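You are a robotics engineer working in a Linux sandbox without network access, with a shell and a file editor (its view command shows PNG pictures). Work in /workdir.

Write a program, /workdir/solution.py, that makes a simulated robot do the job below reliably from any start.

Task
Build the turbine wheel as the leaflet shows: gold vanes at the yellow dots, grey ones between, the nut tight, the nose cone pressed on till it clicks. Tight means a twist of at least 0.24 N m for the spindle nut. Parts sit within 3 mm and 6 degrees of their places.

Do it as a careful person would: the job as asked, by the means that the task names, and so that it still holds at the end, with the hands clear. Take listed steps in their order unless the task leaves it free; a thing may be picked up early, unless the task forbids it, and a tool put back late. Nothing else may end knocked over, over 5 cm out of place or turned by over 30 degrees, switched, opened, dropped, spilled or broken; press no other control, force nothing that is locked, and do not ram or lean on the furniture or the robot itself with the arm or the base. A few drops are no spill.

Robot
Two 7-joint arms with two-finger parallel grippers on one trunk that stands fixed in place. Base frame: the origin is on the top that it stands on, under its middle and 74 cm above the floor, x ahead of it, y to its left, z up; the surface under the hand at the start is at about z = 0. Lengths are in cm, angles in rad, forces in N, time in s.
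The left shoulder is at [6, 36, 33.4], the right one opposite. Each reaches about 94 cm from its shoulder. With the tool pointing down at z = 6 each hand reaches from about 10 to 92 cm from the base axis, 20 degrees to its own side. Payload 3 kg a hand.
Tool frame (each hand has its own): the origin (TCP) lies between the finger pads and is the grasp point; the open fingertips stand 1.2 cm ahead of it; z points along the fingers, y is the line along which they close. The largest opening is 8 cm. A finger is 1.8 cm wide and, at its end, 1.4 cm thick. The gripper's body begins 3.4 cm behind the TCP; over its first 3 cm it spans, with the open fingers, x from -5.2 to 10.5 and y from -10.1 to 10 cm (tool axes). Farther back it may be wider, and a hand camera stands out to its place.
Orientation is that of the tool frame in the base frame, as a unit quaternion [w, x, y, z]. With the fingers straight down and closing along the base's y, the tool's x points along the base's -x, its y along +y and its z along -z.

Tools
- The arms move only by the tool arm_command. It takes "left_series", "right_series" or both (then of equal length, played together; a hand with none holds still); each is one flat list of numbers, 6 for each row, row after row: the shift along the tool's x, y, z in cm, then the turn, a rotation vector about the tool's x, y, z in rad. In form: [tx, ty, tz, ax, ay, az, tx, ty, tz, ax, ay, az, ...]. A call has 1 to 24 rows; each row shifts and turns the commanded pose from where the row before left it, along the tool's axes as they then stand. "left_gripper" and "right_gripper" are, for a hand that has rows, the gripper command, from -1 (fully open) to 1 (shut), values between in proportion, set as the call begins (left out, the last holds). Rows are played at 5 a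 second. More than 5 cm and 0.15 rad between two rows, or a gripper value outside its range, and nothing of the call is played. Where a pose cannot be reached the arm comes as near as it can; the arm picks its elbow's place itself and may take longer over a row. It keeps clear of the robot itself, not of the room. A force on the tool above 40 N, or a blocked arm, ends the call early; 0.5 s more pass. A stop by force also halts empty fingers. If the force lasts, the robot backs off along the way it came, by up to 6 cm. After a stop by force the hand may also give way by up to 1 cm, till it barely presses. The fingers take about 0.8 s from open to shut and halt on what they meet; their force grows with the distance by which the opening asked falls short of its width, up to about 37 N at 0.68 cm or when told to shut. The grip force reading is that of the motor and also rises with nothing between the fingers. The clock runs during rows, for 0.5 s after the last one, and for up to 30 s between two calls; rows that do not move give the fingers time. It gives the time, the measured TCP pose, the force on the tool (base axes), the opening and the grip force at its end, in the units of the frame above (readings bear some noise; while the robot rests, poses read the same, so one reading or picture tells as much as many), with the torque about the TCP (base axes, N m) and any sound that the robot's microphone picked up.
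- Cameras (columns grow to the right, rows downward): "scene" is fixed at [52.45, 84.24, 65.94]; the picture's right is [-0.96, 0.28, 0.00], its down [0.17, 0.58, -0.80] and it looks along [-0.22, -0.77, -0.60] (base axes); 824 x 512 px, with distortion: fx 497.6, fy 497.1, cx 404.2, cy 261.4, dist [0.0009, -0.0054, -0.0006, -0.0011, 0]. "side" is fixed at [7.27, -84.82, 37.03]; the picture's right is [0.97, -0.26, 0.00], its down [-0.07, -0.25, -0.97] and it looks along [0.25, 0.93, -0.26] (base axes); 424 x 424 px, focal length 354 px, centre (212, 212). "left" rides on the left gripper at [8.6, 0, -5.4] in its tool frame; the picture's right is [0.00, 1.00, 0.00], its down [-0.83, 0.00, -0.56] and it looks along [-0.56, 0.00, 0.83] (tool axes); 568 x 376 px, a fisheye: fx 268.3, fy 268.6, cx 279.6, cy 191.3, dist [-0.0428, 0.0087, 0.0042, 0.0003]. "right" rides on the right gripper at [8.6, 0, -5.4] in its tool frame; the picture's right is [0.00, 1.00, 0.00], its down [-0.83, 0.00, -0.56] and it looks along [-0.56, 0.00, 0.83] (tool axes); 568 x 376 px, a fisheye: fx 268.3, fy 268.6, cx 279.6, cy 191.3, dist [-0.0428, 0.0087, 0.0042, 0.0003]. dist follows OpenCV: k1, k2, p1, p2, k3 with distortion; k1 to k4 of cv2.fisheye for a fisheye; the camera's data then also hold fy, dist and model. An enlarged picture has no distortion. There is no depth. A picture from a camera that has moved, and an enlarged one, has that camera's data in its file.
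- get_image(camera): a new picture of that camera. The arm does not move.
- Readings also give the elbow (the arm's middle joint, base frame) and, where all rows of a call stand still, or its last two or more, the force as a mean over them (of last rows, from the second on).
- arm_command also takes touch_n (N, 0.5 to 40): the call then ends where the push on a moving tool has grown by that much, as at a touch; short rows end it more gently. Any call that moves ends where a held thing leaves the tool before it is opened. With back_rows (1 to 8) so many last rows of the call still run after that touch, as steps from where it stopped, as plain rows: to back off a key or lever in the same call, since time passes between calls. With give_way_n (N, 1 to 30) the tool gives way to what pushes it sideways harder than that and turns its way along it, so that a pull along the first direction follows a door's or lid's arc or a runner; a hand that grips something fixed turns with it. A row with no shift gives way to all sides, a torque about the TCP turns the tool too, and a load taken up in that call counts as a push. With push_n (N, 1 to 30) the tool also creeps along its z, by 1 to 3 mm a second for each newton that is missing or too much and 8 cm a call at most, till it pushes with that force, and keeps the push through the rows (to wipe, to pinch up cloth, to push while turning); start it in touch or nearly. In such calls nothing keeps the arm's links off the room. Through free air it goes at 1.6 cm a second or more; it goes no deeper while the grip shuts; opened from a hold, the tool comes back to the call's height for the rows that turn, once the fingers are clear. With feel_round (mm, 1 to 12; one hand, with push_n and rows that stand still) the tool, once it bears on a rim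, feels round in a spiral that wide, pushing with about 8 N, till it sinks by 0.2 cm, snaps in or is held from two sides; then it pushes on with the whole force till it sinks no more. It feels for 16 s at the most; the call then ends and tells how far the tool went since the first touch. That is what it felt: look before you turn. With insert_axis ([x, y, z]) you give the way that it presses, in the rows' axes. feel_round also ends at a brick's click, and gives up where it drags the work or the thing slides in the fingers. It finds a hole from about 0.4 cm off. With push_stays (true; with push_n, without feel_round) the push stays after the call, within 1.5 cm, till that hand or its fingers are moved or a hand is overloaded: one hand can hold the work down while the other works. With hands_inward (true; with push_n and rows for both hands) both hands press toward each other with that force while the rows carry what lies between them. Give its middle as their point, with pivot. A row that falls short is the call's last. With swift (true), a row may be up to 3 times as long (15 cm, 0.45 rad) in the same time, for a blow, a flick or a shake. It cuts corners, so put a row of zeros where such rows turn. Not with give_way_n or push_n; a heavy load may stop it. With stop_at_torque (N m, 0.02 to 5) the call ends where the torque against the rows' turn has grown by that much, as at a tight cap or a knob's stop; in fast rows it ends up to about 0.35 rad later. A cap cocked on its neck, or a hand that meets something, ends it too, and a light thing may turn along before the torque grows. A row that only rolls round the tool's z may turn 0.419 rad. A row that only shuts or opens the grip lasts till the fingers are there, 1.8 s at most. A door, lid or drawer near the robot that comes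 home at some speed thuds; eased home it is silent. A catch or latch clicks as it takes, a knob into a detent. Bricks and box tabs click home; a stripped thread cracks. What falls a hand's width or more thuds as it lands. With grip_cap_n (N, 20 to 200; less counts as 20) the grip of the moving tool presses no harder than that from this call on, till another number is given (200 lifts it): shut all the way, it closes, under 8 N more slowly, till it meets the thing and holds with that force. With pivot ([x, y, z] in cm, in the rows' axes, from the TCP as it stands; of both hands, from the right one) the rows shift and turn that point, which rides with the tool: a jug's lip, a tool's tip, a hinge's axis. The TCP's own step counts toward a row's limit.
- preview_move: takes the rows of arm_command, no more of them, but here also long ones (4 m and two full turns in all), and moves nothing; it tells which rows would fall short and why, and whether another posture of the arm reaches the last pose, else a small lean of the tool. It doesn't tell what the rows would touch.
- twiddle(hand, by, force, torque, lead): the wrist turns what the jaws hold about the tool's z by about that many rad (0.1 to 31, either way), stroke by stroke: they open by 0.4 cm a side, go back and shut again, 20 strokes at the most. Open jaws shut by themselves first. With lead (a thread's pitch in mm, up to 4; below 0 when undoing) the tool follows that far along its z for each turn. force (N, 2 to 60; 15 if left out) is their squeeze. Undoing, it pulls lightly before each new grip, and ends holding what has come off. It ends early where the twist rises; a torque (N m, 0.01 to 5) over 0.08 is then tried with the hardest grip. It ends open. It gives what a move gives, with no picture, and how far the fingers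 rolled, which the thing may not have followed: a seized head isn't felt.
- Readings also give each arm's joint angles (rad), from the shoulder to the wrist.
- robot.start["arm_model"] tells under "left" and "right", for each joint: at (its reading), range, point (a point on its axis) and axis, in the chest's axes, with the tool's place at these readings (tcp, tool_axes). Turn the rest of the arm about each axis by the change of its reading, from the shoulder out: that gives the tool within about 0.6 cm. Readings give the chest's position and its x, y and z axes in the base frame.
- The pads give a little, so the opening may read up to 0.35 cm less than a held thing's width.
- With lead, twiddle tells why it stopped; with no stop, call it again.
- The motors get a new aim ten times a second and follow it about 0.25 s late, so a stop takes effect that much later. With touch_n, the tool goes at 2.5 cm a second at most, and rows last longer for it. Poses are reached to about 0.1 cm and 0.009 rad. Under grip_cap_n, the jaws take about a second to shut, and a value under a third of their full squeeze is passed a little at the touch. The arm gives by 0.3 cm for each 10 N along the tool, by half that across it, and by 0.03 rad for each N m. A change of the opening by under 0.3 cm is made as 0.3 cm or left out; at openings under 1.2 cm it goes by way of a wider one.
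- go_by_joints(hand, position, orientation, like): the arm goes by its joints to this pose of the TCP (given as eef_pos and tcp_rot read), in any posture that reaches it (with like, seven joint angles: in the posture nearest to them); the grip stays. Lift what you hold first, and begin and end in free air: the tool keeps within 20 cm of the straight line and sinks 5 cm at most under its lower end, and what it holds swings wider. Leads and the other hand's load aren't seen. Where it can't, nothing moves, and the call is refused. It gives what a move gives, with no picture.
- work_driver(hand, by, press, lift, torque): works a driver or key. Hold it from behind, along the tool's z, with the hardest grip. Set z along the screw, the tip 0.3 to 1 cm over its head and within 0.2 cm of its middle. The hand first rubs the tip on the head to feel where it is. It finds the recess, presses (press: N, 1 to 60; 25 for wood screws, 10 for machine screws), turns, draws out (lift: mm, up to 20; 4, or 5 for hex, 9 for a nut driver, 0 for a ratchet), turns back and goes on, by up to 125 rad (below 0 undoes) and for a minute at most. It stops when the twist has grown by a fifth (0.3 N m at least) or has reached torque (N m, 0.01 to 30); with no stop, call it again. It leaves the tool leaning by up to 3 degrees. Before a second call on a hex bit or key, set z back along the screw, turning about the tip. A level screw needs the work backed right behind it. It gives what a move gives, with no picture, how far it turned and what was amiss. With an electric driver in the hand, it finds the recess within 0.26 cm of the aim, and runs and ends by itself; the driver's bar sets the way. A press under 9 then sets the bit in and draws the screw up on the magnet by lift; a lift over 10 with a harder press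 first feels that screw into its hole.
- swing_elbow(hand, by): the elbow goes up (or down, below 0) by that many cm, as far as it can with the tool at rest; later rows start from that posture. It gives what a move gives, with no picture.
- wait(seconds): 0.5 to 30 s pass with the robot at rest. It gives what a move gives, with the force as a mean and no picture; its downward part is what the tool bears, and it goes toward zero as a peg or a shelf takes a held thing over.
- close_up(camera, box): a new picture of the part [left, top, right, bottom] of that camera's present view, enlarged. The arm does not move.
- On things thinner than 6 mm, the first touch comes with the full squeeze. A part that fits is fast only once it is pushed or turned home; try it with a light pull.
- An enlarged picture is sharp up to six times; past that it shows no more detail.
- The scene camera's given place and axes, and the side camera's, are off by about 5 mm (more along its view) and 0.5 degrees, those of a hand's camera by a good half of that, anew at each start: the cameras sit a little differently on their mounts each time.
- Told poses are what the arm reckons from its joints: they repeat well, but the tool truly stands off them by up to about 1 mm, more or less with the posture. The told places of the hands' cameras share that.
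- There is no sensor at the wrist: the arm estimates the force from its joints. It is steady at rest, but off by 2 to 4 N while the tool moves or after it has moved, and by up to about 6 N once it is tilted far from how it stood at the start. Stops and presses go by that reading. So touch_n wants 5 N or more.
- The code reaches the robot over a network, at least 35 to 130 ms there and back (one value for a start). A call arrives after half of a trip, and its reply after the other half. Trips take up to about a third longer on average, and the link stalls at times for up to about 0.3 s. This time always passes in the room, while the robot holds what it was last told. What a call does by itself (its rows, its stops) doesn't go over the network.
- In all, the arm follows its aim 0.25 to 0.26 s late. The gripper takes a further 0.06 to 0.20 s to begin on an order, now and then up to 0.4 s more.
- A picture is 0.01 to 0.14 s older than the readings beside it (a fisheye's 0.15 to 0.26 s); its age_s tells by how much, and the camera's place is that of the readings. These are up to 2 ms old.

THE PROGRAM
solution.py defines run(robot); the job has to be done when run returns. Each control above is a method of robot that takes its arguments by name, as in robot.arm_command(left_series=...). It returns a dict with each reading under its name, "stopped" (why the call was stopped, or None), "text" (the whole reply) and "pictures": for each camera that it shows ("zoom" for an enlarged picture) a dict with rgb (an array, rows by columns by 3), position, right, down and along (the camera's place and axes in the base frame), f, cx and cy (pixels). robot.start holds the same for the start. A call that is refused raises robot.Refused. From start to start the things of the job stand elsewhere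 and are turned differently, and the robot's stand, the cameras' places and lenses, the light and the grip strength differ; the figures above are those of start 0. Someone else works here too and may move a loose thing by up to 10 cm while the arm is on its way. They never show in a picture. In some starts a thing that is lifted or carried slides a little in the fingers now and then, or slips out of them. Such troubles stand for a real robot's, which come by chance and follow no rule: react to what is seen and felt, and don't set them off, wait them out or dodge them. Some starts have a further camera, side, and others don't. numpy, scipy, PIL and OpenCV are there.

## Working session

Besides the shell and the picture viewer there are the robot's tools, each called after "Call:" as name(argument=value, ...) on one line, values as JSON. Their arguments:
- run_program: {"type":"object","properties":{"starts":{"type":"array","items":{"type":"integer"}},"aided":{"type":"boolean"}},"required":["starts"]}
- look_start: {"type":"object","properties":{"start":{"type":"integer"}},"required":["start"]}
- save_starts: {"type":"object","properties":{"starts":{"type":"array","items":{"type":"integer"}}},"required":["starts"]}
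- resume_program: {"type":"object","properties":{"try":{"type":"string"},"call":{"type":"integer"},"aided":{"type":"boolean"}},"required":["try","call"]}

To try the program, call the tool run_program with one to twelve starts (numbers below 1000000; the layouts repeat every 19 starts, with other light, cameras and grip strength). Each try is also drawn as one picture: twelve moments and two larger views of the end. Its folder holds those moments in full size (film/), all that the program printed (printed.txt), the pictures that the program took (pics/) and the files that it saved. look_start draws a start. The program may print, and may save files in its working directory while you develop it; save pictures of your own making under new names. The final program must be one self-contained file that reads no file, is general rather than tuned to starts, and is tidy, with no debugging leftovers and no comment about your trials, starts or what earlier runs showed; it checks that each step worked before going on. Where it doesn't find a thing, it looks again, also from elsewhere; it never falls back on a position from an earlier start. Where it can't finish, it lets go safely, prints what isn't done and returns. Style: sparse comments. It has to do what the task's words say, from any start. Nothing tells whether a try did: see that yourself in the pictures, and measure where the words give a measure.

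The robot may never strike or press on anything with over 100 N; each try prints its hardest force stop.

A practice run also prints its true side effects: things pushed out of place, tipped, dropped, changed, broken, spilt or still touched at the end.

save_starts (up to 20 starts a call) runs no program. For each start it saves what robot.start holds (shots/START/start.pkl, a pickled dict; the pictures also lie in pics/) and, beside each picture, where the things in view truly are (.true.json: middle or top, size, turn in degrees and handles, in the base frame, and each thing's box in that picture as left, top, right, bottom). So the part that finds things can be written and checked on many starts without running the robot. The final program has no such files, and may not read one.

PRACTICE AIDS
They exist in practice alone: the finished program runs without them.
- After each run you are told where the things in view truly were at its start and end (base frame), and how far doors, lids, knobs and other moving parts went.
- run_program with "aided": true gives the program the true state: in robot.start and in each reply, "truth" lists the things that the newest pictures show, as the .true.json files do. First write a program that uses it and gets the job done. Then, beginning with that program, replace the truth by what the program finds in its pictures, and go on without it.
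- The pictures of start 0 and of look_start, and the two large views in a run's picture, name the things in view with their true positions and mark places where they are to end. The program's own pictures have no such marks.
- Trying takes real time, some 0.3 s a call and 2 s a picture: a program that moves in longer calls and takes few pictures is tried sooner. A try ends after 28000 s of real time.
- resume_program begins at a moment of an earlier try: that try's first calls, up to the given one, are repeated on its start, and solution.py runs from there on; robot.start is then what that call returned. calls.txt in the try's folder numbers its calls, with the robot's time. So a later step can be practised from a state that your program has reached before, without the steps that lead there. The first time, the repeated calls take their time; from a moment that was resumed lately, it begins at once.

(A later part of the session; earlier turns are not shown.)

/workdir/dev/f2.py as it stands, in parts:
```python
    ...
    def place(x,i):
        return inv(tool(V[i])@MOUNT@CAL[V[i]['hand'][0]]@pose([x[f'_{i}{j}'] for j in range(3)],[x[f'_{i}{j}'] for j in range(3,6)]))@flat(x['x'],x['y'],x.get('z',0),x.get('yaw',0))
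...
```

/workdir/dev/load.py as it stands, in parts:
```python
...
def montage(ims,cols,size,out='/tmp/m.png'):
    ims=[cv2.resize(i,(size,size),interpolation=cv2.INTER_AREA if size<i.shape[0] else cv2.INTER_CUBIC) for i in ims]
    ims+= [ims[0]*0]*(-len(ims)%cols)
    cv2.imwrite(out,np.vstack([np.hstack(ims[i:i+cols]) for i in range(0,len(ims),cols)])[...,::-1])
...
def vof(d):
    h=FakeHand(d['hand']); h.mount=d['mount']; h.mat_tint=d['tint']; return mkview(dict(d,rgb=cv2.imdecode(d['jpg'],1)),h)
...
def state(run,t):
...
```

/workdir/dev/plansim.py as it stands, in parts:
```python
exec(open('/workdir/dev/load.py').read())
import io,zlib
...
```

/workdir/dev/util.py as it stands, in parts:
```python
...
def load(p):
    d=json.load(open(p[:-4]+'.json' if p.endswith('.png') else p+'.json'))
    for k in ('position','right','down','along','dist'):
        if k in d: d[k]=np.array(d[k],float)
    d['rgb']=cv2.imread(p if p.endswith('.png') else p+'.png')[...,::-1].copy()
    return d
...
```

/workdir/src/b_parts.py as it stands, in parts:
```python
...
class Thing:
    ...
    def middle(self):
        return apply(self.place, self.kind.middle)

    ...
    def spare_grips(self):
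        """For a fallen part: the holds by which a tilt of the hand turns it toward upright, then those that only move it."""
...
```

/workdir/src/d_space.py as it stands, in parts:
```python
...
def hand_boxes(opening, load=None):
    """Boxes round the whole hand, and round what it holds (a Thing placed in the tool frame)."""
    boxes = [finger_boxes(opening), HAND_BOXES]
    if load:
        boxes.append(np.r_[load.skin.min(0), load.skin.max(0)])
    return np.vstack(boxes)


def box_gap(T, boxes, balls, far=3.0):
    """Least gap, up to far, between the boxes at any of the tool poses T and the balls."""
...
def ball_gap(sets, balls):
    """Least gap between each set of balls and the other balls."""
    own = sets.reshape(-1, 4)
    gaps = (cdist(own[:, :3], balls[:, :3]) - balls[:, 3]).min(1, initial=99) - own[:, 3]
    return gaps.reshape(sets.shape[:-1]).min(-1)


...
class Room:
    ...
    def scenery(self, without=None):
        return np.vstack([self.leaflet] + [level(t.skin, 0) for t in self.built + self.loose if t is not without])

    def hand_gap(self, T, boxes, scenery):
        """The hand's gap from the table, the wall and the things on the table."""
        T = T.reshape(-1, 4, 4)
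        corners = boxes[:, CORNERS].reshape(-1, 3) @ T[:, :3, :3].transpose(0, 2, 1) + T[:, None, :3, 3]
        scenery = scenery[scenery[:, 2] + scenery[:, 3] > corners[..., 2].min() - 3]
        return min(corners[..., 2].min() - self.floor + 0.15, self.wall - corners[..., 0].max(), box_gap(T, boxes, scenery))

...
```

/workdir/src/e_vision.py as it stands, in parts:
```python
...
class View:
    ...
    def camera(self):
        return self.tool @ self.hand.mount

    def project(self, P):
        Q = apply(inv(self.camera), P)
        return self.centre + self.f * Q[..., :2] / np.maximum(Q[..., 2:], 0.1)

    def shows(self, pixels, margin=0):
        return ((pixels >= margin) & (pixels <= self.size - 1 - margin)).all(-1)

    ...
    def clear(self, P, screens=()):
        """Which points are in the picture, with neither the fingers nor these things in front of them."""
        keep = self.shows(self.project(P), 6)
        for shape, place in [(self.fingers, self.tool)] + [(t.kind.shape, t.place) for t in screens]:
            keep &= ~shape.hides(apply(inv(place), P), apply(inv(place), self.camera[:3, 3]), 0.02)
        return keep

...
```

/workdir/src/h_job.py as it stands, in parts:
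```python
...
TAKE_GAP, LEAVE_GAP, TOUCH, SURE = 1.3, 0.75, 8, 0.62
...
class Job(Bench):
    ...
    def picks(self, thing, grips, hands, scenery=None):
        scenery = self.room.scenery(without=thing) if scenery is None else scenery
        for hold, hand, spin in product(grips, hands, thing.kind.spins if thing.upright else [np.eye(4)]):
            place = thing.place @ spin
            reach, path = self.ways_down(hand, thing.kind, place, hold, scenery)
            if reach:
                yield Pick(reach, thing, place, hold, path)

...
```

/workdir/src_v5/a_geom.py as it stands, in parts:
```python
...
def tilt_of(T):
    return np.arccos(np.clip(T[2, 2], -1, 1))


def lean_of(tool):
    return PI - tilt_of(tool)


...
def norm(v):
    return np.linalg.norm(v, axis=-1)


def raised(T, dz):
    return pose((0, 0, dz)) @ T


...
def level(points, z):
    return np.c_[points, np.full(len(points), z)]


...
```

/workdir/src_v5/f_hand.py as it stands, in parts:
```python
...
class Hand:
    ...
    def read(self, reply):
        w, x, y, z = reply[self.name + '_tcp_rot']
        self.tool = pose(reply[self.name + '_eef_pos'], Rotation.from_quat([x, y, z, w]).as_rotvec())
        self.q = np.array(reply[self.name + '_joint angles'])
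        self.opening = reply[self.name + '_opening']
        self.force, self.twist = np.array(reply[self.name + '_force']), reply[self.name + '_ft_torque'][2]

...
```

Call:
run_program(starts=[66,67,69,75,79,80,82,85,86,88])

```text
start 66: the program ran to its end; ended at 1264 s after 824 calls; force stops 0; side effects: tw blade was dropped, not set down; tw blade was dropped, not set down; tw sleeve was dropped, not set down; picture: runs/046_start66/film.png
truly, at the start (base frame, cm): brass sleeve middle [45.3, 20.1, 0.8], turned -145.0 degrees; turbine disc middle [48.1, 3.7, 2.1], turned 169.0 degrees; gold turbine vane middle [27.0, -0.8, 1.1], turned 61.0 degrees; grey turbine vane middle [26.5, 9.6, 1.1], turned 103.0 degrees; gold turbine vane middle [20.2, 6.8, 1.1], turned 106.0 degrees; grey turbine vane middle [36.9, 11.1, 1.1], turned 98.0 degrees; gold turbine vane middle [35.9, 19.0, 1.1], turned 67.0 degrees; grey turbine vane middle [22.6, 17.1, 1.1], turned 89.0 degrees; gold turbine vane middle [29.9, -14.4, 1.1], turned -77.0 degrees; grey turbine vane middle [18.9, -17.5, 1.1], turned -109.0 degrees; gold turbine vane middle [35.6, -19.5, 1.1], turned -72.0 degrees; grey turbine vane middle [29.6, -28.4, 1.1], turned -95.0 degrees; gold turbine vane middle [31.9, -37.5, 1.1], turned -87.0 degrees; grey turbine vane middle [35.2, -29.6, 1.1], turned -60.0 degrees; cover plate middle [48.4, -21.3, 1.0], turned 148.0 degrees; thick washer middle [19.6, -44.6, 0.5], turned 152.0 degrees
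truly, at the end (base frame, cm): brass sleeve middle [37.5, -5.0, 4.8], turned 171.0 degrees; turbine disc middle [37.5, -5.0, 7.6], turned 149.0 degrees; gold turbine vane middle [37.4, -11.8, 6.9], turned -91.0 degrees; grey turbine vane middle [30.6, -4.9, 6.9], turned 179.0 degrees; gold turbine vane middle [31.7, -1.5, 6.9], turned 149.0 degrees; grey turbine vane middle [41.0, 0.8, 6.9], turned 59.0 degrees; gold turbine vane middle [43.5, -1.7, 6.9], turned 29.0 degrees; grey turbine vane middle [44.3, -5.1, 6.9], turned -1.0 degrees; gold turbine vane middle [37.6, 1.8, 6.9], turned 89.0 degrees; grey turbine vane middle [33.9, -10.9, 6.9], turned -121.0 degrees; gold turbine vane middle [43.3, -8.5, 6.9], turned -31.0 degrees; grey turbine vane middle [34.2, 1.0, 6.9], turned 119.0 degrees; gold turbine vane middle [31.5, -8.3, 6.9], turned -151.0 degrees; grey turbine vane middle [40.8, -11.0, 6.9], turned -61.0 degrees; cover plate middle [37.5, -5.0, 9.0], turned 144.0 degrees; thick washer middle [37.5, -5.0, 10.4], turned 177.0 degrees
Trying again: the gold vane slipped out of the fingers.
Trying again: the sleeve slipped out of the fingers.
Trying again: the gold vane slipped out of the fingers.
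Trying again: the gold vane slipped out of the fingers.
Trying again: the grey vane slipped out of the fingers.
Trying again: the cover plate needs another grip.
Trying again: the washer slipped out of the fingers.
The turbine wheel is built.

start 67: the program ran to its end; ended at 1665 s after 1029 calls; force stops 0; side effects: tw blade was dropped, not set down; tw disc was dropped, not set down; tw washer was dropped, not set down; tw blade was dropped, not set down; tw blade was dropped, not set down; tw sleeve was dropped, not set down; picture: runs/046_start67/film.png
truly, at the start (base frame, cm): brass sleeve middle [9.9, 17.8, 0.8], turned -12.0 degrees; turbine disc middle [49.8, 28.0, 2.1], turned 175.0 degrees; gold turbine vane middle [13.9, 10.2, 1.1], turned 68.0 degrees; grey turbine vane middle [23.6, 8.0, 1.1], turned 77.0 degrees; gold turbine vane middle [30.0, 17.2, 1.1], turned 124.0 degrees; grey turbine vane middle [38.8, 13.4, 1.1], turned 158.0 degrees; gold turbine vane middle [39.3, 29.8, 1.1], turned 73.0 degrees; grey turbine vane middle [22.2, 20.6, 1.1], turned 121.0 degrees; gold turbine vane middle [30.5, -14.3, 1.1], turned -58.0 degrees; grey turbine vane middle [24.0, -15.7, 1.1], turned -110.0 degrees; gold turbine vane middle [37.2, -11.0, 1.1], turned -103.0 degrees; grey turbine vane middle [38.5, -19.4, 1.1], turned -103.0 degrees; gold turbine vane middle [30.7, -25.1, 1.1], turned -92.0 degrees; grey turbine vane middle [43.2, -30.3, 1.1], turned 157.0 degrees; cover plate middle [11.0, -17.0, 1.0], turned -54.0 degrees; thick washer middle [23.4, -1.4, 0.5], turned -21.0 degrees
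truly, at the end (base frame, cm): turbine disc middle [37.5, 0.0, 7.6], turned 28.0 degrees; gold turbine vane middle [37.3, -6.8, 6.9], turned -92.0 degrees; grey turbine vane middle [40.7, -6.0, 6.9], turned -62.0 degrees; gold turbine vane middle [31.7, 3.6, 6.9], turned 148.0 degrees; grey turbine vane middle [30.7, 0.2, 6.9], turned 178.0 degrees; gold turbine vane middle [43.3, -3.6, 6.9], turned -32.0 degrees; grey turbine vane middle [33.9, -5.8, 6.9], turned -122.0 degrees; gold turbine vane middle [37.7, 6.8, 6.9], turned 88.0 degrees; grey turbine vane middle [41.1, 5.8, 6.9], turned 58.0 degrees; gold turbine vane middle [43.5, 3.2, 6.9], turned 28.0 degrees; grey turbine vane middle [34.3, 6.0, 6.9], turned 118.0 degrees; gold turbine vane middle [31.5, -3.2, 6.9], turned -152.0 degrees; grey turbine vane middle [44.3, -0.2, 6.9], turned -2.0 degrees; cover plate middle [37.5, 0.1, 9.0], turned -29.0 degrees; thick washer middle [37.5, 0.1, 10.4], turned 68.0 degrees; spindle nut middle [37.5, 0.0, 11.6], turned -168.0 degrees
Trying again: the grey vane was missed by the fingers.
Trying again: the washer slipped out of the fingers.
Trying again: the grey vane slipped out of the fingers.
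Trying again: something is in the way of the grey vane.
Trying again: the washer slipped out of the fingers.
Trying again: the gold vane slipped out of the fingers.
Trying again: the sleeve slipped out of the fingers.
Trying again: the sleeve slipped out of the fingers.
Trying again: the disc slipped out of the fingers.
Trying again: the disc slipped out of the fingers.
Trying again: the gold vane slipped out of the fingers.
Trying again: the gold vane slipped out of the fingers.
Trying again: the gold vane needs another grip.
Trying again: the washer slipped out of the fingers.
Trying again: stopped (right hand): the held thing left the tool; the commanded pose is now the measured one.
Trying again: the nut slipped out of the fingers.
The turbine wheel is built.

start 69: the program ran to its end; ended at 347 s after 195 calls; force stops 0; side effects: none; picture: runs/046_start69/film.png
truly, at the start (base frame, cm): brass sleeve middle [31.2, 35.3, 0.8], turned -71.0 degrees; turbine disc middle [55.7, 31.3, 2.1], turned -152.0 degrees; gold turbine vane middle [18.3, 8.2, 1.1], turned 90.0 degrees; grey turbine vane middle [29.5, 16.2, 1.1], turned 94.0 degrees; gold turbine vane middle [23.8, 17.1, 1.1], turned -101.0 degrees; grey turbine vane middle [43.6, 11.4, 1.1], turned 66.0 degrees; gold turbine vane middle [33.2, 28.2, 1.1], turned 96.0 degrees; grey turbine vane middle [36.6, 15.6, 1.1], turned 71.0 degrees; gold turbine vane middle [25.9, -8.0, 1.1], turned -89.0 degrees; grey turbine vane middle [22.2, -16.3, 1.1], turned -69.0 degrees; gold turbine vane middle [30.9, -12.2, 1.1], turned -99.0 degrees; grey turbine vane middle [36.9, -17.7, 1.1], turned -81.0 degrees; gold turbine vane middle [24.8, -28.6, 1.1], turned -25.0 degrees;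 grey turbine vane middle [34.8, -27.6, 1.1], turned -87.0 degrees; cover plate middle [51.8, -35.0, 1.0], turned -3.0 degrees; thick washer middle [45.2, -11.4, 0.5], turned -2.0 degrees
truly, at the end (base frame, cm): brass sleeve middle [7.1, 25.3, 1.9], turned -176.0 degrees; turbine disc middle [55.7, 31.3, 2.1], turned -152.0 degrees; gold turbine vane middle [18.3, 8.2, 1.1], turned 90.0 degrees; grey turbine vane middle [29.5, 16.2, 1.1], turned 94.0 degrees; gold turbine vane middle [23.8, 17.1, 1.1], turned -101.0 degrees; grey turbine vane middle [43.6, 11.4, 1.1], turned 66.0 degrees; gold turbine vane middle [33.3, 28.3, 1.1], turned 97.0 degrees; grey turbine vane middle [36.6, 15.6, 1.1], turned 71.0 degrees; gold turbine vane middle [48.0, -22.0, 1.1], turned 150.0 degrees; grey turbine vane middle [22.2, -16.3, 1.1], turned -69.0 degrees; gold turbine vane middle [30.9, -12.2, 1.1], turned -99.0 degrees; grey turbine vane middle [36.9, -17.7, 1.1], turned -81.0 degrees; gold turbine vane middle [24.8, -28.6, 1.1], turned -25.0 degrees; grey turbine vane middle [34.8, -27.6, 1.1], turned -87.0 degrees; cover plate middle [51.8, -35.0, 1.0], turned -3.0 degrees; thick washer middle [44.0, 22.0, 0.5], turned 28.0 degrees
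Trying again: the washer slipped out of the fingers.
Trying again: the washer slipped out of the fingers.
Trying again: the sleeve slipped out of the fingers.
Trying again: the sleeve is out of reach.
Trying again: the sleeve is out of reach.
Trying again: the sleeve is out of reach.
Trying again: the sleeve is out of reach.
Trying again: the sleeve is out of reach.
Trying again: the sleeve is out of reach.
Trying again: the sleeve is out of reach.
Trying again: the sleeve is out of reach.
Trying again: the sleeve is out of reach.
Trying again: the sleeve is out of reach.
Trying again: the sleeve is out of reach.
Trying again: the sleeve is out of reach.
Not finished: the sleeve is out of reach. Not done: sleeve, disc, gold vane, grey vane, cover plate, washer, nut, nose cone

start 75: the program ran to its end; ended at 1169 s after 554 calls; force stops 0; side effects: none; picture: runs/046_start75/film.png
truly, at the start (base frame, cm): brass sleeve middle [16.8, 7.2, 0.8], turned 163.0 degrees; turbine disc middle [53.2, 30.2, 2.1], turned 32.0 degrees; gold turbine vane middle [26.8, 6.6, 1.1], turned 54.0 degrees; grey turbine vane middle [31.0, 14.7, 1.1], turned -51.0 degrees; gold turbine vane middle [18.3, 21.1, 1.1], turned 75.0 degrees; grey turbine vane middle [45.2, 8.7, 1.1], turned 97.0 degrees; gold turbine vane middle [49.1, 16.1, 1.1], turned 67.0 degrees; grey turbine vane middle [38.0, 15.8, 1.1], turned 68.0 degrees; gold turbine vane middle [25.8, -6.8, 1.1], turned -79.0 degrees; grey turbine vane middle [29.3, -14.6, 1.1], turned -93.0 degrees; gold turbine vane middle [49.3, -7.9, 1.1], turned -107.0 degrees; grey turbine vane middle [17.6, -22.1, 1.1], turned -109.0 degrees; gold turbine vane middle [31.6, -22.2, 1.1], turned -67.0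 degrees; grey turbine vane middle [45.3, -16.2, 1.1], turned -105.0 degrees; cover plate middle [57.1, -30.9, 1.0], turned 12.0 degrees; thick washer middle [26.3, -37.6, 0.5], turned 22.0 degrees
truly, at the end (base frame, cm): brass sleeve middle [37.5, 0.0, 4.8], turned 138.0 degrees; turbine disc middle [37.5, 0.0, 7.7], turned -92.0 degrees; gold turbine vane middle [31.6, 3.7, 7.0], turned 149.0 degrees; grey turbine vane middle [31.0, 14.7, 1.1], turned -51.0 degrees; gold turbine vane middle [37.3, -6.9, 6.9], turned -92.0 degrees; grey turbine vane middle [44.0, -41.9, 1.1], turned 0.0 degrees; gold turbine vane middle [43.5, 3.3, 6.9], turned 28.0 degrees; grey turbine vane middle [38.1, 15.6, 1.1], turned 71.0 degrees; gold turbine vane middle [34.0, 17.8, 1.1], turned -143.0 degrees; grey turbine vane middle [29.3, -14.6, 1.1], turned -93.0 degrees; gold turbine vane middle [37.7, 6.9, 6.9], turned 89.0 degrees; grey turbine vane middle [17.6, -22.1, 1.1], turned -109.0 degrees; gold turbine vane middle [43.4, -3.6, 6.9], turned -32.0 degrees; grey turbine vane middle [45.3, -16.2, 1.1], turned -105.0 degrees; cover plate middle [57.1, -30.9, 1.0], turned 12.0 degrees; thick washer middle [26.3, -37.6, 0.5], turned 22.0 degrees
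Trying again: the gold vane slipped out of the fingers.
Trying again: the gold vane slipped out of the fingers.
Trying again: the grey vane slipped out of the fingers.
Trying again: the gold vane slipped out of the fingers.
Trying again: the gold vane slipped out of the fingers.
Trying again: the gold vane slipped out of the fingers.
Trying again: the gold vane slipped out of the fingers.
Trying again: the gold vane slipped out of the fingers.
Trying again: the gold vane is out of reach.
Trying again: the gold vane is out of reach.
Trying again: the gold vane is out of reach.
Trying again: the gold vane is out of reach.
Trying again: the gold vane is out of reach.
Trying again: the gold vane is out of reach.
Trying again: the gold vane is out of reach.
Trying again: the gold vane is out of reach.
Trying again: the gold vane is out of reach.
Trying again: the gold vane is out of reach.
Trying again: the gold vane is out of reach.
Trying again: the gold vane is out of reach.
Trying again: the gold vane is out of reach.
Trying again: the gold vane is out of reach.
Trying again: the gold vane is out of reach.
Not finished: the gold vane is out of reach. Not done: gold vane, grey vane, cover plate, washer, nut, nose cone

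start 79: the program ran to its end; ended at 386 s after 182 calls; force stops 0; side effects: none; picture: runs/046_start79/film.png
truly, at the start (base frame, cm): brass sleeve middle [55.8, 30.4, 0.8], turned 151.0 degrees; turbine disc middle [48.8, 18.0, 2.1], turned -106.0 degrees; gold turbine vane middle [21.9, 5.0, 1.1], turned 54.0 degrees; grey turbine vane middle [29.5, 8.7, 1.1], turned 85.0 degrees; gold turbine vane middle [31.8, 25.9, 1.1], turned 80.0 degrees; grey turbine vane middle [35.5, 13.8, 1.1], turned -72.0 degrees; gold turbine vane middle [38.0, 27.5, 1.1], turned 92.0 degrees; grey turbine vane middle [25.8, 21.3, 1.1], turned 106.0 degrees; gold turbine vane middle [31.6, -14.0, 1.1], turned -75.0 degrees; grey turbine vane middle [16.3, -11.9, 1.1], turned -109.0 degrees; gold turbine vane middle [37.1, -13.6, 1.1], turned -83.0 degrees; grey turbine vane middle [32.2, -23.2, 1.1], turned -85.0 degrees; gold turbine vane middle [22.8, -21.3, 1.1], turned 85.0 degrees; grey turbine vane middle [38.3, -22.6, 1.1], turned -100.0 degrees; cover plate middle [49.9, -11.2, 1.0], turned -9.0 degrees; thick washer middle [26.4, -33.7, 0.5], turned 42.0 degrees
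truly, at the end (base frame, cm): brass sleeve middle [50.9, 22.3, 3.3], turned 146.0 degrees; turbine disc middle [48.8, 18.0, 2.1], turned -106.0 degrees; gold turbine vane middle [43.9, -38.0, 1.1], turned 0.0 degrees; grey turbine vane middle [40.0, 37.9, 1.1], turned -120.0 degrees; gold turbine vane middle [31.8, 25.9, 1.1], turned 80.0 degrees; grey turbine vane middle [55.9, -34.1, 1.1], turned -120.0 degrees; gold turbine vane middle [38.0, 27.5, 1.1], turned 92.0 degrees; grey turbine vane middle [25.8, 21.3, 1.1], turned 106.0 degrees; gold turbine vane middle [31.6, -14.0, 1.1], turned -75.0 degrees; grey turbine vane middle [16.3, -11.9, 1.1], turned -109.0 degrees; gold turbine vane middle [37.1, -13.6, 1.1], turned -83.0 degrees; grey turbine vane middle [32.2, -23.2, 1.1], turned -85.0 degrees; gold turbine vane middle [22.8, -21.3, 1.1], turned 85.0 degrees; grey turbine vane middle [38.3, -22.6, 1.1], turned -100.0 degrees; cover plate middle [49.9, -11.2, 1.0], turned -9.0 degrees; thick washer middle [26.4, -33.7, 0.5], turned 42.0 degrees
Trying again: the sleeve slipped out of the fingers.
Trying again: the sleeve is out of reach.
Trying again: the sleeve is out of reach.
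Trying again: the sleeve is out of reach.
Trying again: the sleeve is out of reach.
Trying again: the sleeve is out of reach.
Trying again: the sleeve is out of reach.
Trying again: the sleeve is out of reach.
Trying again: the sleeve is out of reach.
Trying again: the sleeve is out of reach.
Trying again: the sleeve is out of reach.
Trying again: the sleeve is out of reach.
Trying again: the sleeve is out of reach.
Trying again: the sleeve is out of reach.
Trying again: the sleeve is out of reach.
Not finished: the sleeve is out of reach. Not done: sleeve, disc, gold vane, grey vane, cover plate, washer, nut, nose cone

start 80: the program ran to its end; ended at 730 s after 406 calls; force stops 0; side effects: none; picture: runs/046_start80/film.png
truly, at the start (base frame, cm): brass sleeve middle [23.8, 55.5, 0.8], turned 79.0 degrees; turbine disc middle [49.6, 39.5, 2.1], turned 0.0 degrees; gold turbine vane middle [28.6, 18.7, 1.1], turned 111.0 degrees; grey turbine vane middle [18.8, 20.2, 1.1], turned -160.0 degrees; gold turbine vane middle [30.6, 35.9, 1.1], turned 108.0 degrees; grey turbine vane middle [47.0, 27.2, 1.1], turned 104.0 degrees; gold turbine vane middle [39.3, 25.6, 1.1], turned -66.0 degrees; grey turbine vane middle [38.7, 41.2, 1.1], turned 122.0 degrees; gold turbine vane middle [23.9, 1.9, 1.1], turned -76.0 degrees; grey turbine vane middle [19.1, -5.6, 1.1], turned -82.0 degrees; gold turbine vane middle [34.5, -6.8, 1.1], turned -15.0 degrees; grey turbine vane middle [31.9, -14.3, 1.1], turned -89.0 degrees; gold turbine vane middle [12.5, -9.8, 1.1], turned -115.0 degrees; grey turbine vane middle [23.8, -16.5, 1.1], turned -92.0 degrees; cover plate middle [49.1, 5.3, 1.0], turned -167.0 degrees; thick washer middle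 [46.2, -14.1, 0.5], turned -11.0 degrees
truly, at the end (base frame, cm): brass sleeve middle [31.0, 34.7, 2.9], turned 62.0 degrees; turbine disc middle [49.6, 39.5, 2.1], turned 0.0 degrees; gold turbine vane middle [28.6, 18.7, 1.1], turned 111.0 degrees; grey turbine vane middle [52.1, -22.0, 1.1], turned -180.0 degrees; gold turbine vane middle [30.6, 35.9, 1.1], turned 108.0 degrees; grey turbine vane middle [47.0, 27.2, 1.1], turned 104.0 degrees; gold turbine vane middle [60.1, -26.0, 1.1], turned -120.0 degrees; grey turbine vane middle [38.7, 41.2, 1.1], turned 122.0 degrees; gold turbine vane middle [51.9, -6.2, 1.1], turned -150.0 degrees; grey turbine vane middle [19.1, -5.6, 1.1], turned -82.0 degrees; gold turbine vane middle [36.1, -21.9, 1.1], turned 30.0 degrees; grey turbine vane middle [31.9, -14.3, 1.1], turned -89.0 degrees; gold turbine vane middle [12.5, -9.8, 1.1], turned -115.0 degrees; grey turbine vane middle [23.8, -16.5, 1.1], turned -92.0 degrees; cover plate middle [43.9, -30.2, 1.0], turned -17.0 degrees; thick washer middle [46.2, -14.1, 0.5], turned -11.0 degrees
Trying again: the grey vane slipped out of the fingers.
Trying again: the sleeve slipped out of the fingers.
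Trying again: the sleeve slipped out of the fingers.
Trying again: the sleeve slipped out of the fingers.
Trying again: the sleeve slipped out of the fingers.
Trying again: the sleeve slipped out of the fingers.
Trying again: the sleeve is not where it was.
Trying again: the sleeve is not where it was.
Trying again: the sleeve is not where it was.
Trying again: the sleeve is not where it was.
Trying again: the sleeve is not where it was.
Trying again: the sleeve is not where it was.
Trying again: the sleeve is not where it was.
Trying again: the sleeve is not where it was.
Trying again: the sleeve is not where it was.
Not finished: the sleeve is not where it was. Not done: sleeve, disc, gold vane, grey vane, cover plate, washer, nut, nose cone

start 82: the program ran to its end; ended at 1366 s after 884 calls; force stops 0; side effects: tw blade was dropped, not set down; tw blade was dropped, not set down; tw blade was dropped, not set down; tw blade was dropped, not set down; tw blade was dropped, not set down; picture: runs/046_start82/film.png
truly, at the start (base frame, cm): brass sleeve middle [23.8, 32.9, 0.8], turned 42.0 degrees; turbine disc middle [54.4, 37.5, 2.1], turned -133.0 degrees; gold turbine vane middle [20.8, 13.2, 1.1], turned 65.0 degrees; grey turbine vane middle [26.1, 9.3, 1.1], turned 93.0 degrees; gold turbine vane middle [31.6, 19.3, 1.1], turned 119.0 degrees; grey turbine vane middle [34.0, 10.7, 1.1], turned 94.0 degrees; gold turbine vane middle [36.7, 27.2, 1.1], turned 76.0 degrees; grey turbine vane middle [13.7, 19.7, 1.1], turned 111.0 degrees; gold turbine vane middle [19.6, -12.4, 1.1], turned -65.0 degrees; grey turbine vane middle [26.4, -8.6, 1.1], turned -65.0 degrees; gold turbine vane middle [35.2, -14.0, 1.1], turned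 41.0 degrees; grey turbine vane middle [44.3, -13.8, 1.1], turned -71.0 degrees; gold turbine vane middle [21.3, -23.7, 1.1], turned 28.0 degrees; grey turbine vane middle [31.6, -22.4, 1.1], turned -55.0 degrees; cover plate middle [55.0, -29.3, 1.0], turned -150.0 degrees; thick washer middle [21.2, -34.5, 0.5], turned 47.0 degrees
truly, at the end (base frame, cm): brass sleeve middle [37.5, 0.0, 4.8], turned -11.0 degrees; turbine disc middle [37.5, 0.0, 7.6], turned -150.0 degrees; gold turbine vane middle [37.5, -6.8, 6.9], turned -90.0 degrees; grey turbine vane middle [34.1, 5.9, 6.9], turned 120.0 degrees; gold turbine vane middle [31.6, -3.4, 6.9], turned -150.0 degrees; grey turbine vane middle [40.9, 5.9, 6.9], turned 60.0 degrees; gold turbine vane middle [31.6, 3.4, 6.9], turned 150.0 degrees; grey turbine vane middle [34.1, -5.9, 6.9], turned -120.0 degrees; gold turbine vane middle [43.4, -3.4, 6.9], turned -29.0 degrees; grey turbine vane middle [44.3, 0.0, 6.9], turned 0.0 degrees; gold turbine vane middle [43.4, 3.4, 6.9], turned 30.0 degrees; grey turbine vane middle [40.9, -5.9, 6.9], turned -60.0 degrees; gold turbine vane middle [37.5, 6.8, 6.9], turned 90.0 degrees; grey turbine vane middle [30.7, 0.0, 6.9], turned -180.0 degrees; cover plate middle [37.5, 0.0, 9.0], turned -91.0 degrees; thick washer middle [37.5, 0.0, 10.4], turned -31.0 degrees
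Trying again: the gold vane slipped out of the fingers.
Trying again: the gold vane slipped out of the fingers.
Trying again: the gold vane slipped out of the fingers.
Trying again: the gold vane needs another grip.
Trying again: the gold vane slipped out of the fingers.
Trying again: the gold vane needs another grip.
Trying again: the gold vane slipped out of the fingers.
Trying again: the grey vane slipped out of the fingers.
Trying again: the grey vane slipped out of the fingers.
Trying again: the grey vane slipped out of the fingers.
The turbine wheel is built.

start 85: the program ran to its end; ended at 1740 s after 1105 calls; force stops 1, the hardest at 40 N; side effects: tw blade was dropped, not set down; tw cover was dropped, not set down; tw blade was dropped, not set down; picture: runs/046_start85/film.png
truly, at the start (base frame, cm): brass sleeve middle [45.3, 20.1, 0.8], turned -145.0 degrees; turbine disc middle [48.1, 3.7, 2.1], turned 169.0 degrees; gold turbine vane middle [27.0, -0.8, 1.1], turned 61.0 degrees; grey turbine vane middle [26.5, 9.6, 1.1], turned 103.0 degrees; gold turbine vane middle [20.2, 6.8, 1.1], turned 106.0 degrees; grey turbine vane middle [36.9, 11.1, 1.1], turned 98.0 degrees; gold turbine vane middle [35.9, 19.0, 1.1], turned 67.0 degrees; grey turbine vane middle [22.6, 17.1, 1.1], turned 89.0 degrees; gold turbine vane middle [29.9, -14.4, 1.1], turned -77.0 degrees; grey turbine vane middle [18.9, -17.5, 1.1], turned -109.0 degrees; gold turbine vane middle [35.6, -19.5, 1.1], turned -72.0 degrees; grey turbine vane middle [29.6, -28.4, 1.1], turned -95.0 degrees; gold turbine vane middle [31.9, -37.5, 1.1], turned -87.0 degrees; grey turbine vane middle [35.2, -29.6, 1.1], turned -60.0 degrees; cover plate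 middle [48.3, -21.3, 1.0], turned 148.0 degrees; thick washer middle [19.6, -44.6, 0.5], turned 152.0 degrees
truly, at the end (base frame, cm): brass sleeve middle [37.5, -5.0, 4.8], turned 180.0 degrees; turbine disc middle [37.5, -5.0, 7.6], turned 149.0 degrees; gold turbine vane middle [43.3, -8.5, 6.9], turned -31.0 degrees; grey turbine vane middle [40.9, 0.9, 6.9], turned 59.0 degrees; gold turbine vane middle [37.4, -11.8, 6.9], turned -91.0 degrees; grey turbine vane middle [34.1, 1.0, 6.9], turned 120.0 degrees; gold turbine vane middle [43.4, -1.6, 6.9], turned 29.0 degrees; grey turbine vane middle [44.3, -5.1, 6.9], turned -1.0 degrees; gold turbine vane middle [37.5, 1.8, 6.9], turned 89.0 degrees; grey turbine vane middle [34.0, -10.9, 6.9], turned -120.0 degrees; gold turbine vane middle [31.6, -1.5, 6.9], turned 150.0 degrees; grey turbine vane middle [30.6, -4.9, 6.9], turned 180.0 degrees; gold turbine vane middle [31.5, -8.3, 6.9], turned -151.0 degrees; grey turbine vane middle [40.8, -10.9, 6.9], turned -60.0 degrees; cover plate middle [37.4, -5.0, 9.0], turned 166.0 degrees; thick washer middle [37.6, -5.0, 10.4], turned 144.0 degrees
Trying again: the sleeve was missed by the fingers.
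Trying again: the disc slipped out of the fingers.
Trying again: the disc slipped out of the fingers.
Trying again: the gold vane slipped out of the fingers.
Trying again: stopped (left hand): the held thing left the tool; the commanded pose is now the measured one.
Trying again: the grey vane slipped out of the fingers.
Trying again: the grey vane slipped out of the fingers.
Trying again: the grey vane slipped out of the fingers.
Trying again: the grey vane slipped out of the fingers.
Trying again: the grey vane needs another grip.
Trying again: the grey vane is not where it was.
Trying again: the grey vane needs another grip.
Trying again: the grey vane slipped out of the fingers.
Trying again: the grey vane slipped out of the fingers.
Trying again: the cover plate needs another grip.
Trying again: the cover plate slipped out of the fingers.
Trying again: the cover plate slipped out of the fingers.
The turbine wheel is built.

start 86: the program ran to its end; ended at 1634 s after 1023 calls; force stops 0; side effects: tw blade was dropped, not set down; tw disc was dropped, not set down; tw blade was dropped, not set down; tw blade was dropped, not set down; picture: runs/046_start86/film.png
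truly, at the start (base frame, cm): brass sleeve middle [9.9, 17.8, 0.8], turned -12.0 degrees; turbine disc middle [49.8, 28.0, 2.1], turned 175.0 degrees; gold turbine vane middle [13.9, 10.2, 1.1], turned 68.0 degrees; grey turbine vane middle [23.6, 8.0, 1.1], turned 77.0 degrees; gold turbine vane middle [30.0, 17.2, 1.1], turned 124.0 degrees; grey turbine vane middle [38.8, 13.4, 1.1], turned 158.0 degrees; gold turbine vane middle [39.3, 29.8, 1.1], turned 73.0 degrees; grey turbine vane middle [22.2, 20.6, 1.1], turned 121.0 degrees; gold turbine vane middle [30.5, -14.3, 1.1], turned -58.0 degrees; grey turbine vane middle [24.0, -15.7, 1.1], turned -110.0 degrees; gold turbine vane middle [37.2, -11.0, 1.1], turned -103.0 degrees; grey turbine vane middle [38.5, -19.4, 1.1], turned -103.0 degrees; gold turbine vane middle [30.7, -25.1, 1.1], turned -92.0 degrees; grey turbine vane middle [43.2, -30.3, 1.1], turned 157.0 degrees; cover plate middle [11.0, -17.0, 1.0], turned -54.0 degrees; thick washer middle [23.4, -1.4, 0.5], turned -21.0 degrees
truly, at the end (base frame, cm): brass sleeve middle [37.5, 0.0, 4.8], turned -63.0 degrees; turbine disc middle [37.5, 0.0, 7.6], turned 90.0 degrees; gold turbine vane middle [31.6, 3.5, 6.9], turned 150.0 degrees; grey turbine vane middle [40.9, -5.9, 6.9], turned -61.0 degrees; gold turbine vane middle [37.5, -6.8, 6.9], turned -90.0 degrees; grey turbine vane middle [30.7, 0.1, 6.9], turned 180.0 degrees; gold turbine vane middle [43.4, -3.4, 6.9], turned -30.0 degrees; grey turbine vane middle [34.1, -5.9, 6.9], turned -120.0 degrees; gold turbine vane middle [31.6, -3.4, 6.9], turned -150.0 degrees; grey turbine vane middle [44.3, 0.0, 6.9], turned 0.0 degrees; gold turbine vane middle [43.4, 3.4, 6.9], turned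 30.0 degrees; grey turbine vane middle [34.1, 6.0, 6.9], turned 120.0 degrees; gold turbine vane middle [37.5, 6.9, 6.9], turned 90.0 degrees; grey turbine vane middle [41.0, 6.0, 6.9], turned 60.0 degrees; cover plate middle [37.6, 0.0, 9.0], turned 6.0 degrees; thick washer middle [37.5, 0.0, 10.4], turned -145.0 degrees
Trying again: the washer slipped out of the fingers.
Trying again: the grey vane slipped out of the fingers.
Trying again: the grey vane needs another grip.
Trying again: the grey vane slipped out of the fingers.
Trying again: the grey vane slipped out of the fingers.
Trying again: the disc slipped out of the fingers.
Trying again: the gold vane slipped out of the fingers.
Trying again: the gold vane slipped out of the fingers.
Trying again: the disc needs another grip.
Trying again: the gold vane slipped out of the fingers.
Trying again: no free way for the right arm.
Trying again: the gold vane slipped out of the fingers.
Trying again: the gold vane slipped out of the fingers.
Trying again: the gold vane slipped out of the fingers.
Trying again: the nose cone caught on the way in.
Trying again: the nose cone caught on the way in.
The turbine wheel is built.

start 88: the program ran to its end; ended at 814 s after 502 calls; force stops 0; side effects: tw blade was dropped, not set down; tw washer was dropped, not set down; picture: runs/046_start88/film.png
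truly, at the start (base frame, cm): brass sleeve middle [31.1, 35.3, 0.8], turned -71.0 degrees; turbine disc middle [55.7, 31.4, 2.1], turned -152.0 degrees; gold turbine vane middle [18.3, 8.2, 1.1], turned 90.0 degrees; grey turbine vane middle [29.5, 16.3, 1.1], turned 94.0 degrees; gold turbine vane middle [23.8, 17.1, 1.1], turned -101.0 degrees; grey turbine vane middle [43.6, 11.4, 1.1], turned 66.0 degrees; gold turbine vane middle [33.2, 28.2, 1.1], turned 96.0 degrees; grey turbine vane middle [36.6, 15.6, 1.1], turned 71.0 degrees; gold turbine vane middle [25.9, -7.9, 1.1], turned -89.0 degrees; grey turbine vane middle [22.2, -16.3, 1.1], turned -69.0 degrees; gold turbine vane middle [30.9, -12.2, 1.1], turned -99.0 degrees; grey turbine vane middle [36.9, -17.7, 1.1], turned -81.0 degrees; gold turbine vane middle [24.8, -28.6, 1.1], turned -25.0 degrees; grey turbine vane middle [34.8, -27.5, 1.1], turned -87.0 degrees; cover plate middle [51.8, -35.0, 1.0], turned -3.0 degrees; thick washer middle [45.2, -11.4, 0.5], turned -2.0 degrees
truly, at the end (base frame, cm): brass sleeve middle [37.5, 0.0, 4.8], turned -94.0 degrees; turbine disc middle [37.5, 0.0, 7.7], turned -90.0 degrees; gold turbine vane middle [37.6, -6.8, 6.9], turned -90.0 degrees; grey turbine vane middle [29.5, 16.3, 1.1], turned 94.0 degrees; gold turbine vane middle [31.5, 3.4, 6.9], turned 150.0 degrees; grey turbine vane middle [43.5, 11.3, 1.1], turned 66.0 degrees; gold turbine vane middle [37.5, 6.9, 6.8], turned 90.0 degrees; grey turbine vane middle [36.6, 15.6, 1.1], turned 71.0 degrees; gold turbine vane middle [43.5, -3.4, 6.9], turned -30.0 degrees; grey turbine vane middle [22.2, -16.3, 1.1], turned -69.0 degrees; gold turbine vane middle [46.3, 16.5, 1.2], turned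 84.0 degrees; grey turbine vane middle [37.1, -17.3, 1.1], turned -88.0 degrees; gold turbine vane middle [43.4, 3.5, 6.8], turned 30.0 degrees; grey turbine vane middle [34.8, -27.5, 1.1], turned -87.0 degrees; cover plate middle [51.8, -35.0, 1.0], turned -3.0 degrees; thick washer middle [43.8, 22.0, 0.5], turned 58.0 degrees
Trying again: the washer slipped out of the fingers.
Trying again: the washer slipped out of the fingers.
Trying again: the disc slipped out of the fingers.
Trying again: the gold vane slipped out of the fingers.
Trying again: the gold vane needs another grip.
Trying again: the gold vane slipped out of the fingers.
Trying again: the gold vane needs another grip.
Trying again: the gold vane slipped out of the fingers.
Trying again: the gold vane needs another grip.
Trying again: the gold vane needs another grip.
Trying again: the gold vane slipped out of the fingers.
Trying again: the gold vane slipped out of the fingers.
Trying again: the gold vane is out of reach.
Trying again: the gold vane is out of reach.
Trying again: the gold vane is out of reach.
Trying again: the gold vane is out of reach.
Trying again: the gold vane is out of reach.
Trying again: the gold vane is out of reach.
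Not finished: the gold vane is out of reach. Not done: gold vane, grey vane, cover plate, washer, nut, nose cone
```

```bash
cd /workdir; cat > /tmp/a.py <<'EOF'
exec(open('/workdir/dev/load.py').read())
ims=[]
for r,P in ((69,(7.1,25.3,1.9)),(75,(34,17.8,1.1)),(79,(50.9,22.3,3.3)),(80,(31,34.7,2.9)),(88,(46.3,16.5,1.2))):
    D=pickle.load(open(f'/workdir/runs/046_start{r}/views.pkl','rb')); P=np.array(P); n=0
    for i in range(len(D)-1,0,-1):
        v=vof(D[i]); u=v.project(P)
        if v.shows(u,40) and v.clear(P[None]).all():
            s=v.f/norm(P-v.camera[:3,3]); h=int(8*s)
            im=cv2.getRectSubPix(v.rgb,(2*h,2*h),tuple(map(float,u))); im=cv2.resize(im,(300,300),interpolation=cv2.INTER_CUBIC)
            cv2.putText(im,f'{r} {i} {s:.0f}',(5,20),0,0.6,(255,255,0),2); ims.append(im); n+=1
            if n==(3 if r==80 else 1): break
montage(ims,4,300)
EOF
python3 /tmp/a.py; for r in 69 75 79 80 88; do grep "detect" runs/046_start$r/trace.txt | tail -1 | cut -c1-330; done
```

```text
   detect 32 [('gold vane', 33.3, 28.2), ('gold vane', 18.3, 8.1), ('gold vane', 23.7, 17.1), ('grey vane', 29.5, 16.2), ('sleeve', 7.1, 25.3, 'FALLEN')]
   detect 74 [('nose cone', 36.3, 35.4), ('gold vane', 34.0, 17.8), ('grey vane', 38.3, 15.4), ('grey vane', 30.9, 14.5), ('gold vane', 37.6, -10.7), ('gold vane', 45.6, 0.9, 'FALLEN')]
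   detect 34 [('disc', 48.8, 18.0), ('nose cone', 48.8, 29.2), ('gold vane', 31.8, 25.9), ('gold vane', 38.0, 27.5), ('grey vane', 40.0, 38.0), ('grey vane', 25.8, 21.3)]
   detect 55 [('disc', 49.6, 39.4), ('nose cone', 31.8, 46.2), ('gold vane', 28.6, 18.6), ('grey vane', 38.6, 41.1), ('grey vane', 46.9, 27.2), ('sleeve', 30.9, 34.7)]
   detect 63 [('gold vane', 46.3, 16.4, 'FALLEN'), ('nose cone', 43.4, 35.9), ('grey vane', 43.5, 11.2), ('grey vane', 36.6, 15.4), ('gold vane', 44.1, -7.1, 'FALLEN'), ('grey vane', 29.5, 16.0)]
```

View /tmp/m.png

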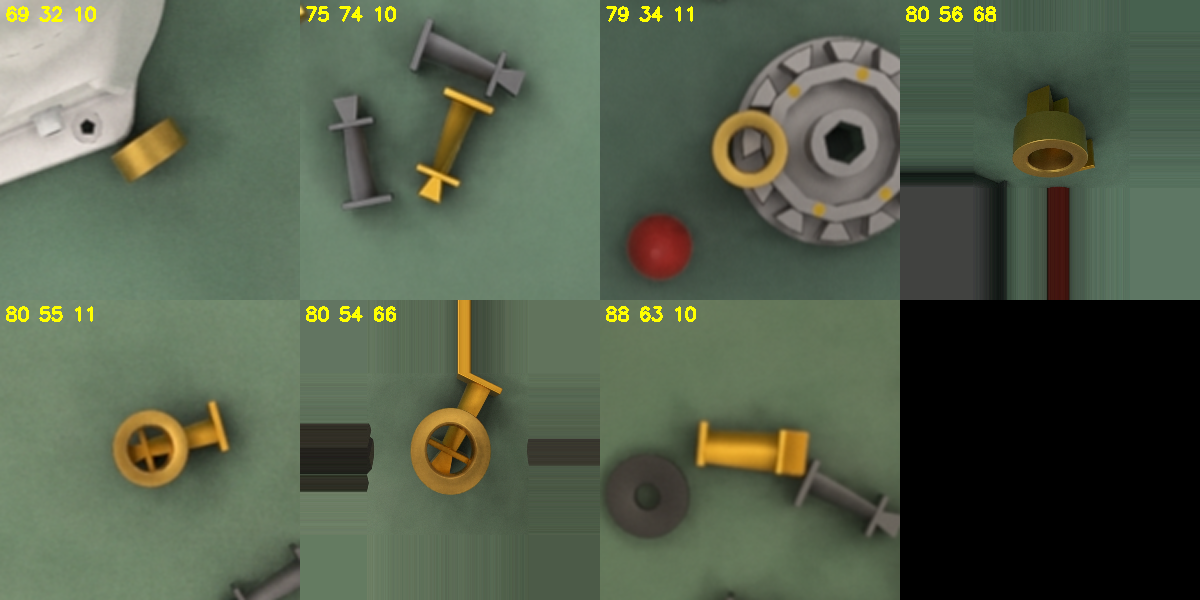

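```bash
cd /workdir; cat > /tmp/a.py <<'EOF'
exec(open('/workdir/dev/load.py').read())
for r,P in ((75,(34,17.8,1.1)),(88,(46.3,16.5,1.2)),(69,(7.1,25.3,1.9))):
    job=state(f'046_start{r}',1e5)
    t=min(job.room.loose,key=lambda t:norm(t.middle-P)); sc=job.room.scenery(without=t)
    print(r,t.kind.name,t.middle,tilt_of(t.place),'gap now',ball_gap(level(t.skin,0),sc),[round(float(ball_gap(level(t.skin+[0,0,z],0),sc)),2) for z in range(1,4)],comes_free(t,np.linspace((0,0,8),np.zeros(3),9),sc))
    cf=comes_free; comes_free=lambda *a: True
    print([ (len(g),len(list(job.picks(t,g,job.hands)))) for g in t.spare_grips()])
    comes_free=cf
EOF
python3 /tmp/a.py
```

```text
75 gold vane [34.029 17.762  1.085] 0.00022668334983247623 gap now 0.5961694443898244 [0.66, 0.61, 1.05] True
[(42, 0), (129, 0)]
88 gold vane [46.322 16.358  1.212] 1.5755706026042502 gap now 0.3296797344644859 [0.21, 0.37, 1.32] True
[(4, 0), (56, 0)]
69 sleeve [ 7.127 25.309  1.886] 1.5692114769050758 gap now 15.071603176274996 [15.08, 15.14, 15.26] True
[(4, 0), (14, 0)]
```

```bash
cd /workdir; cat > /tmp/a.py <<'EOF'
exec(open('/workdir/dev/load.py').read())
for r,P in ((75,(34,17.8,1.1)),(88,(46.3,16.5,1.2))):
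    job=state(f'046_start{r}',1e5)
    t=min(job.room.loose,key=lambda t:norm(t.middle-P)); sc=job.room.scenery(without=t)
    print(r,[(o.kind.name,o.middle.round(1).tolist()) for o in job.room.loose if norm(o.middle-P)<12])
    for g in t.spare_grips()[0][:28:1]+t.spare_grips()[1][:1]:
        T=t.place@g.tool; b=hand_boxes(g.width+TAKE_GAP)
        if lean_of(T)<0.1 or r==88: print(T[:3,3],round(g.width,1),round(lean_of(T),2),round(job.room.hand_gap(T,b,sc),2),round(job.room.hand_gap(raised(T,8),b,sc),2), round(box_gap(T,b,job.room.leaflet),2))
    if r==88:
        G=t.spare_grips()[1]; print([round(job.room.hand_gap(t.place@g.tool,hand_boxes(g.width+TAKE_GAP),sc),2) for g in G[::7]],[round(g.width,1) for g in G[::7]])
EOF
python3 /tmp/a.py
```

```text
75 [('gold vane', [34.0, 17.8, 1.1]), ('grey vane', [38.3, 15.4, 1.1]), ('grey vane', [30.9, 14.5, 1.1])]
[31.97  16.174  1.4  ] 2.6 0.0 -1.33 3.0 3.0
[31.97  16.174  1.4  ] 2.6 0.0 -1.33 3.0 3.0
[35.137 18.617  1.4  ] 2.3 0.0 -0.58 3.0 3.0
[35.137 18.617  1.4  ] 2.3 0.0 -0.58 3.0 3.0
[31.811 16.052  1.4  ] 2.6 0.0 -1.33 3.0 3.0
88 [('washer', [43.9, 22.0, 0.5]), ('grey vane', [43.5, 11.2, 1.1]), ('grey vane', [36.6, 15.4, 1.1]), ('gold vane', [46.3, 16.4, 1.2])]
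[46.322 16.358  1.696] 5.5 0.75 -0.01 3.0 1.72
[46.322 16.358  1.66 ] 5.6 0.9 -0.5 3.0 -0.5
[46.322 16.358  1.597] 5.6 0.3 -0.27 3.0 0.18
[46.322 16.358  1.679] 5.6 0.5 -0.94 3.0 -0.94
[46.322 16.358  1.37 ] 5.6 0.0 -0.06 3.0 3.0
[np.float64(-0.06), np.float64(-0.06), np.float64(-0.54), np.float64(-0.54), np.float64(-0.05), np.float64(-1.35), np.float64(-0.57), np.float64(-1.33)] [np.float64(5.6), np.float64(5.6), np.float64(2.2), np.float64(2.2), np.float64(2.2), np.float64(2.2), np.float64(2.1), np.float64(2.1)]
```

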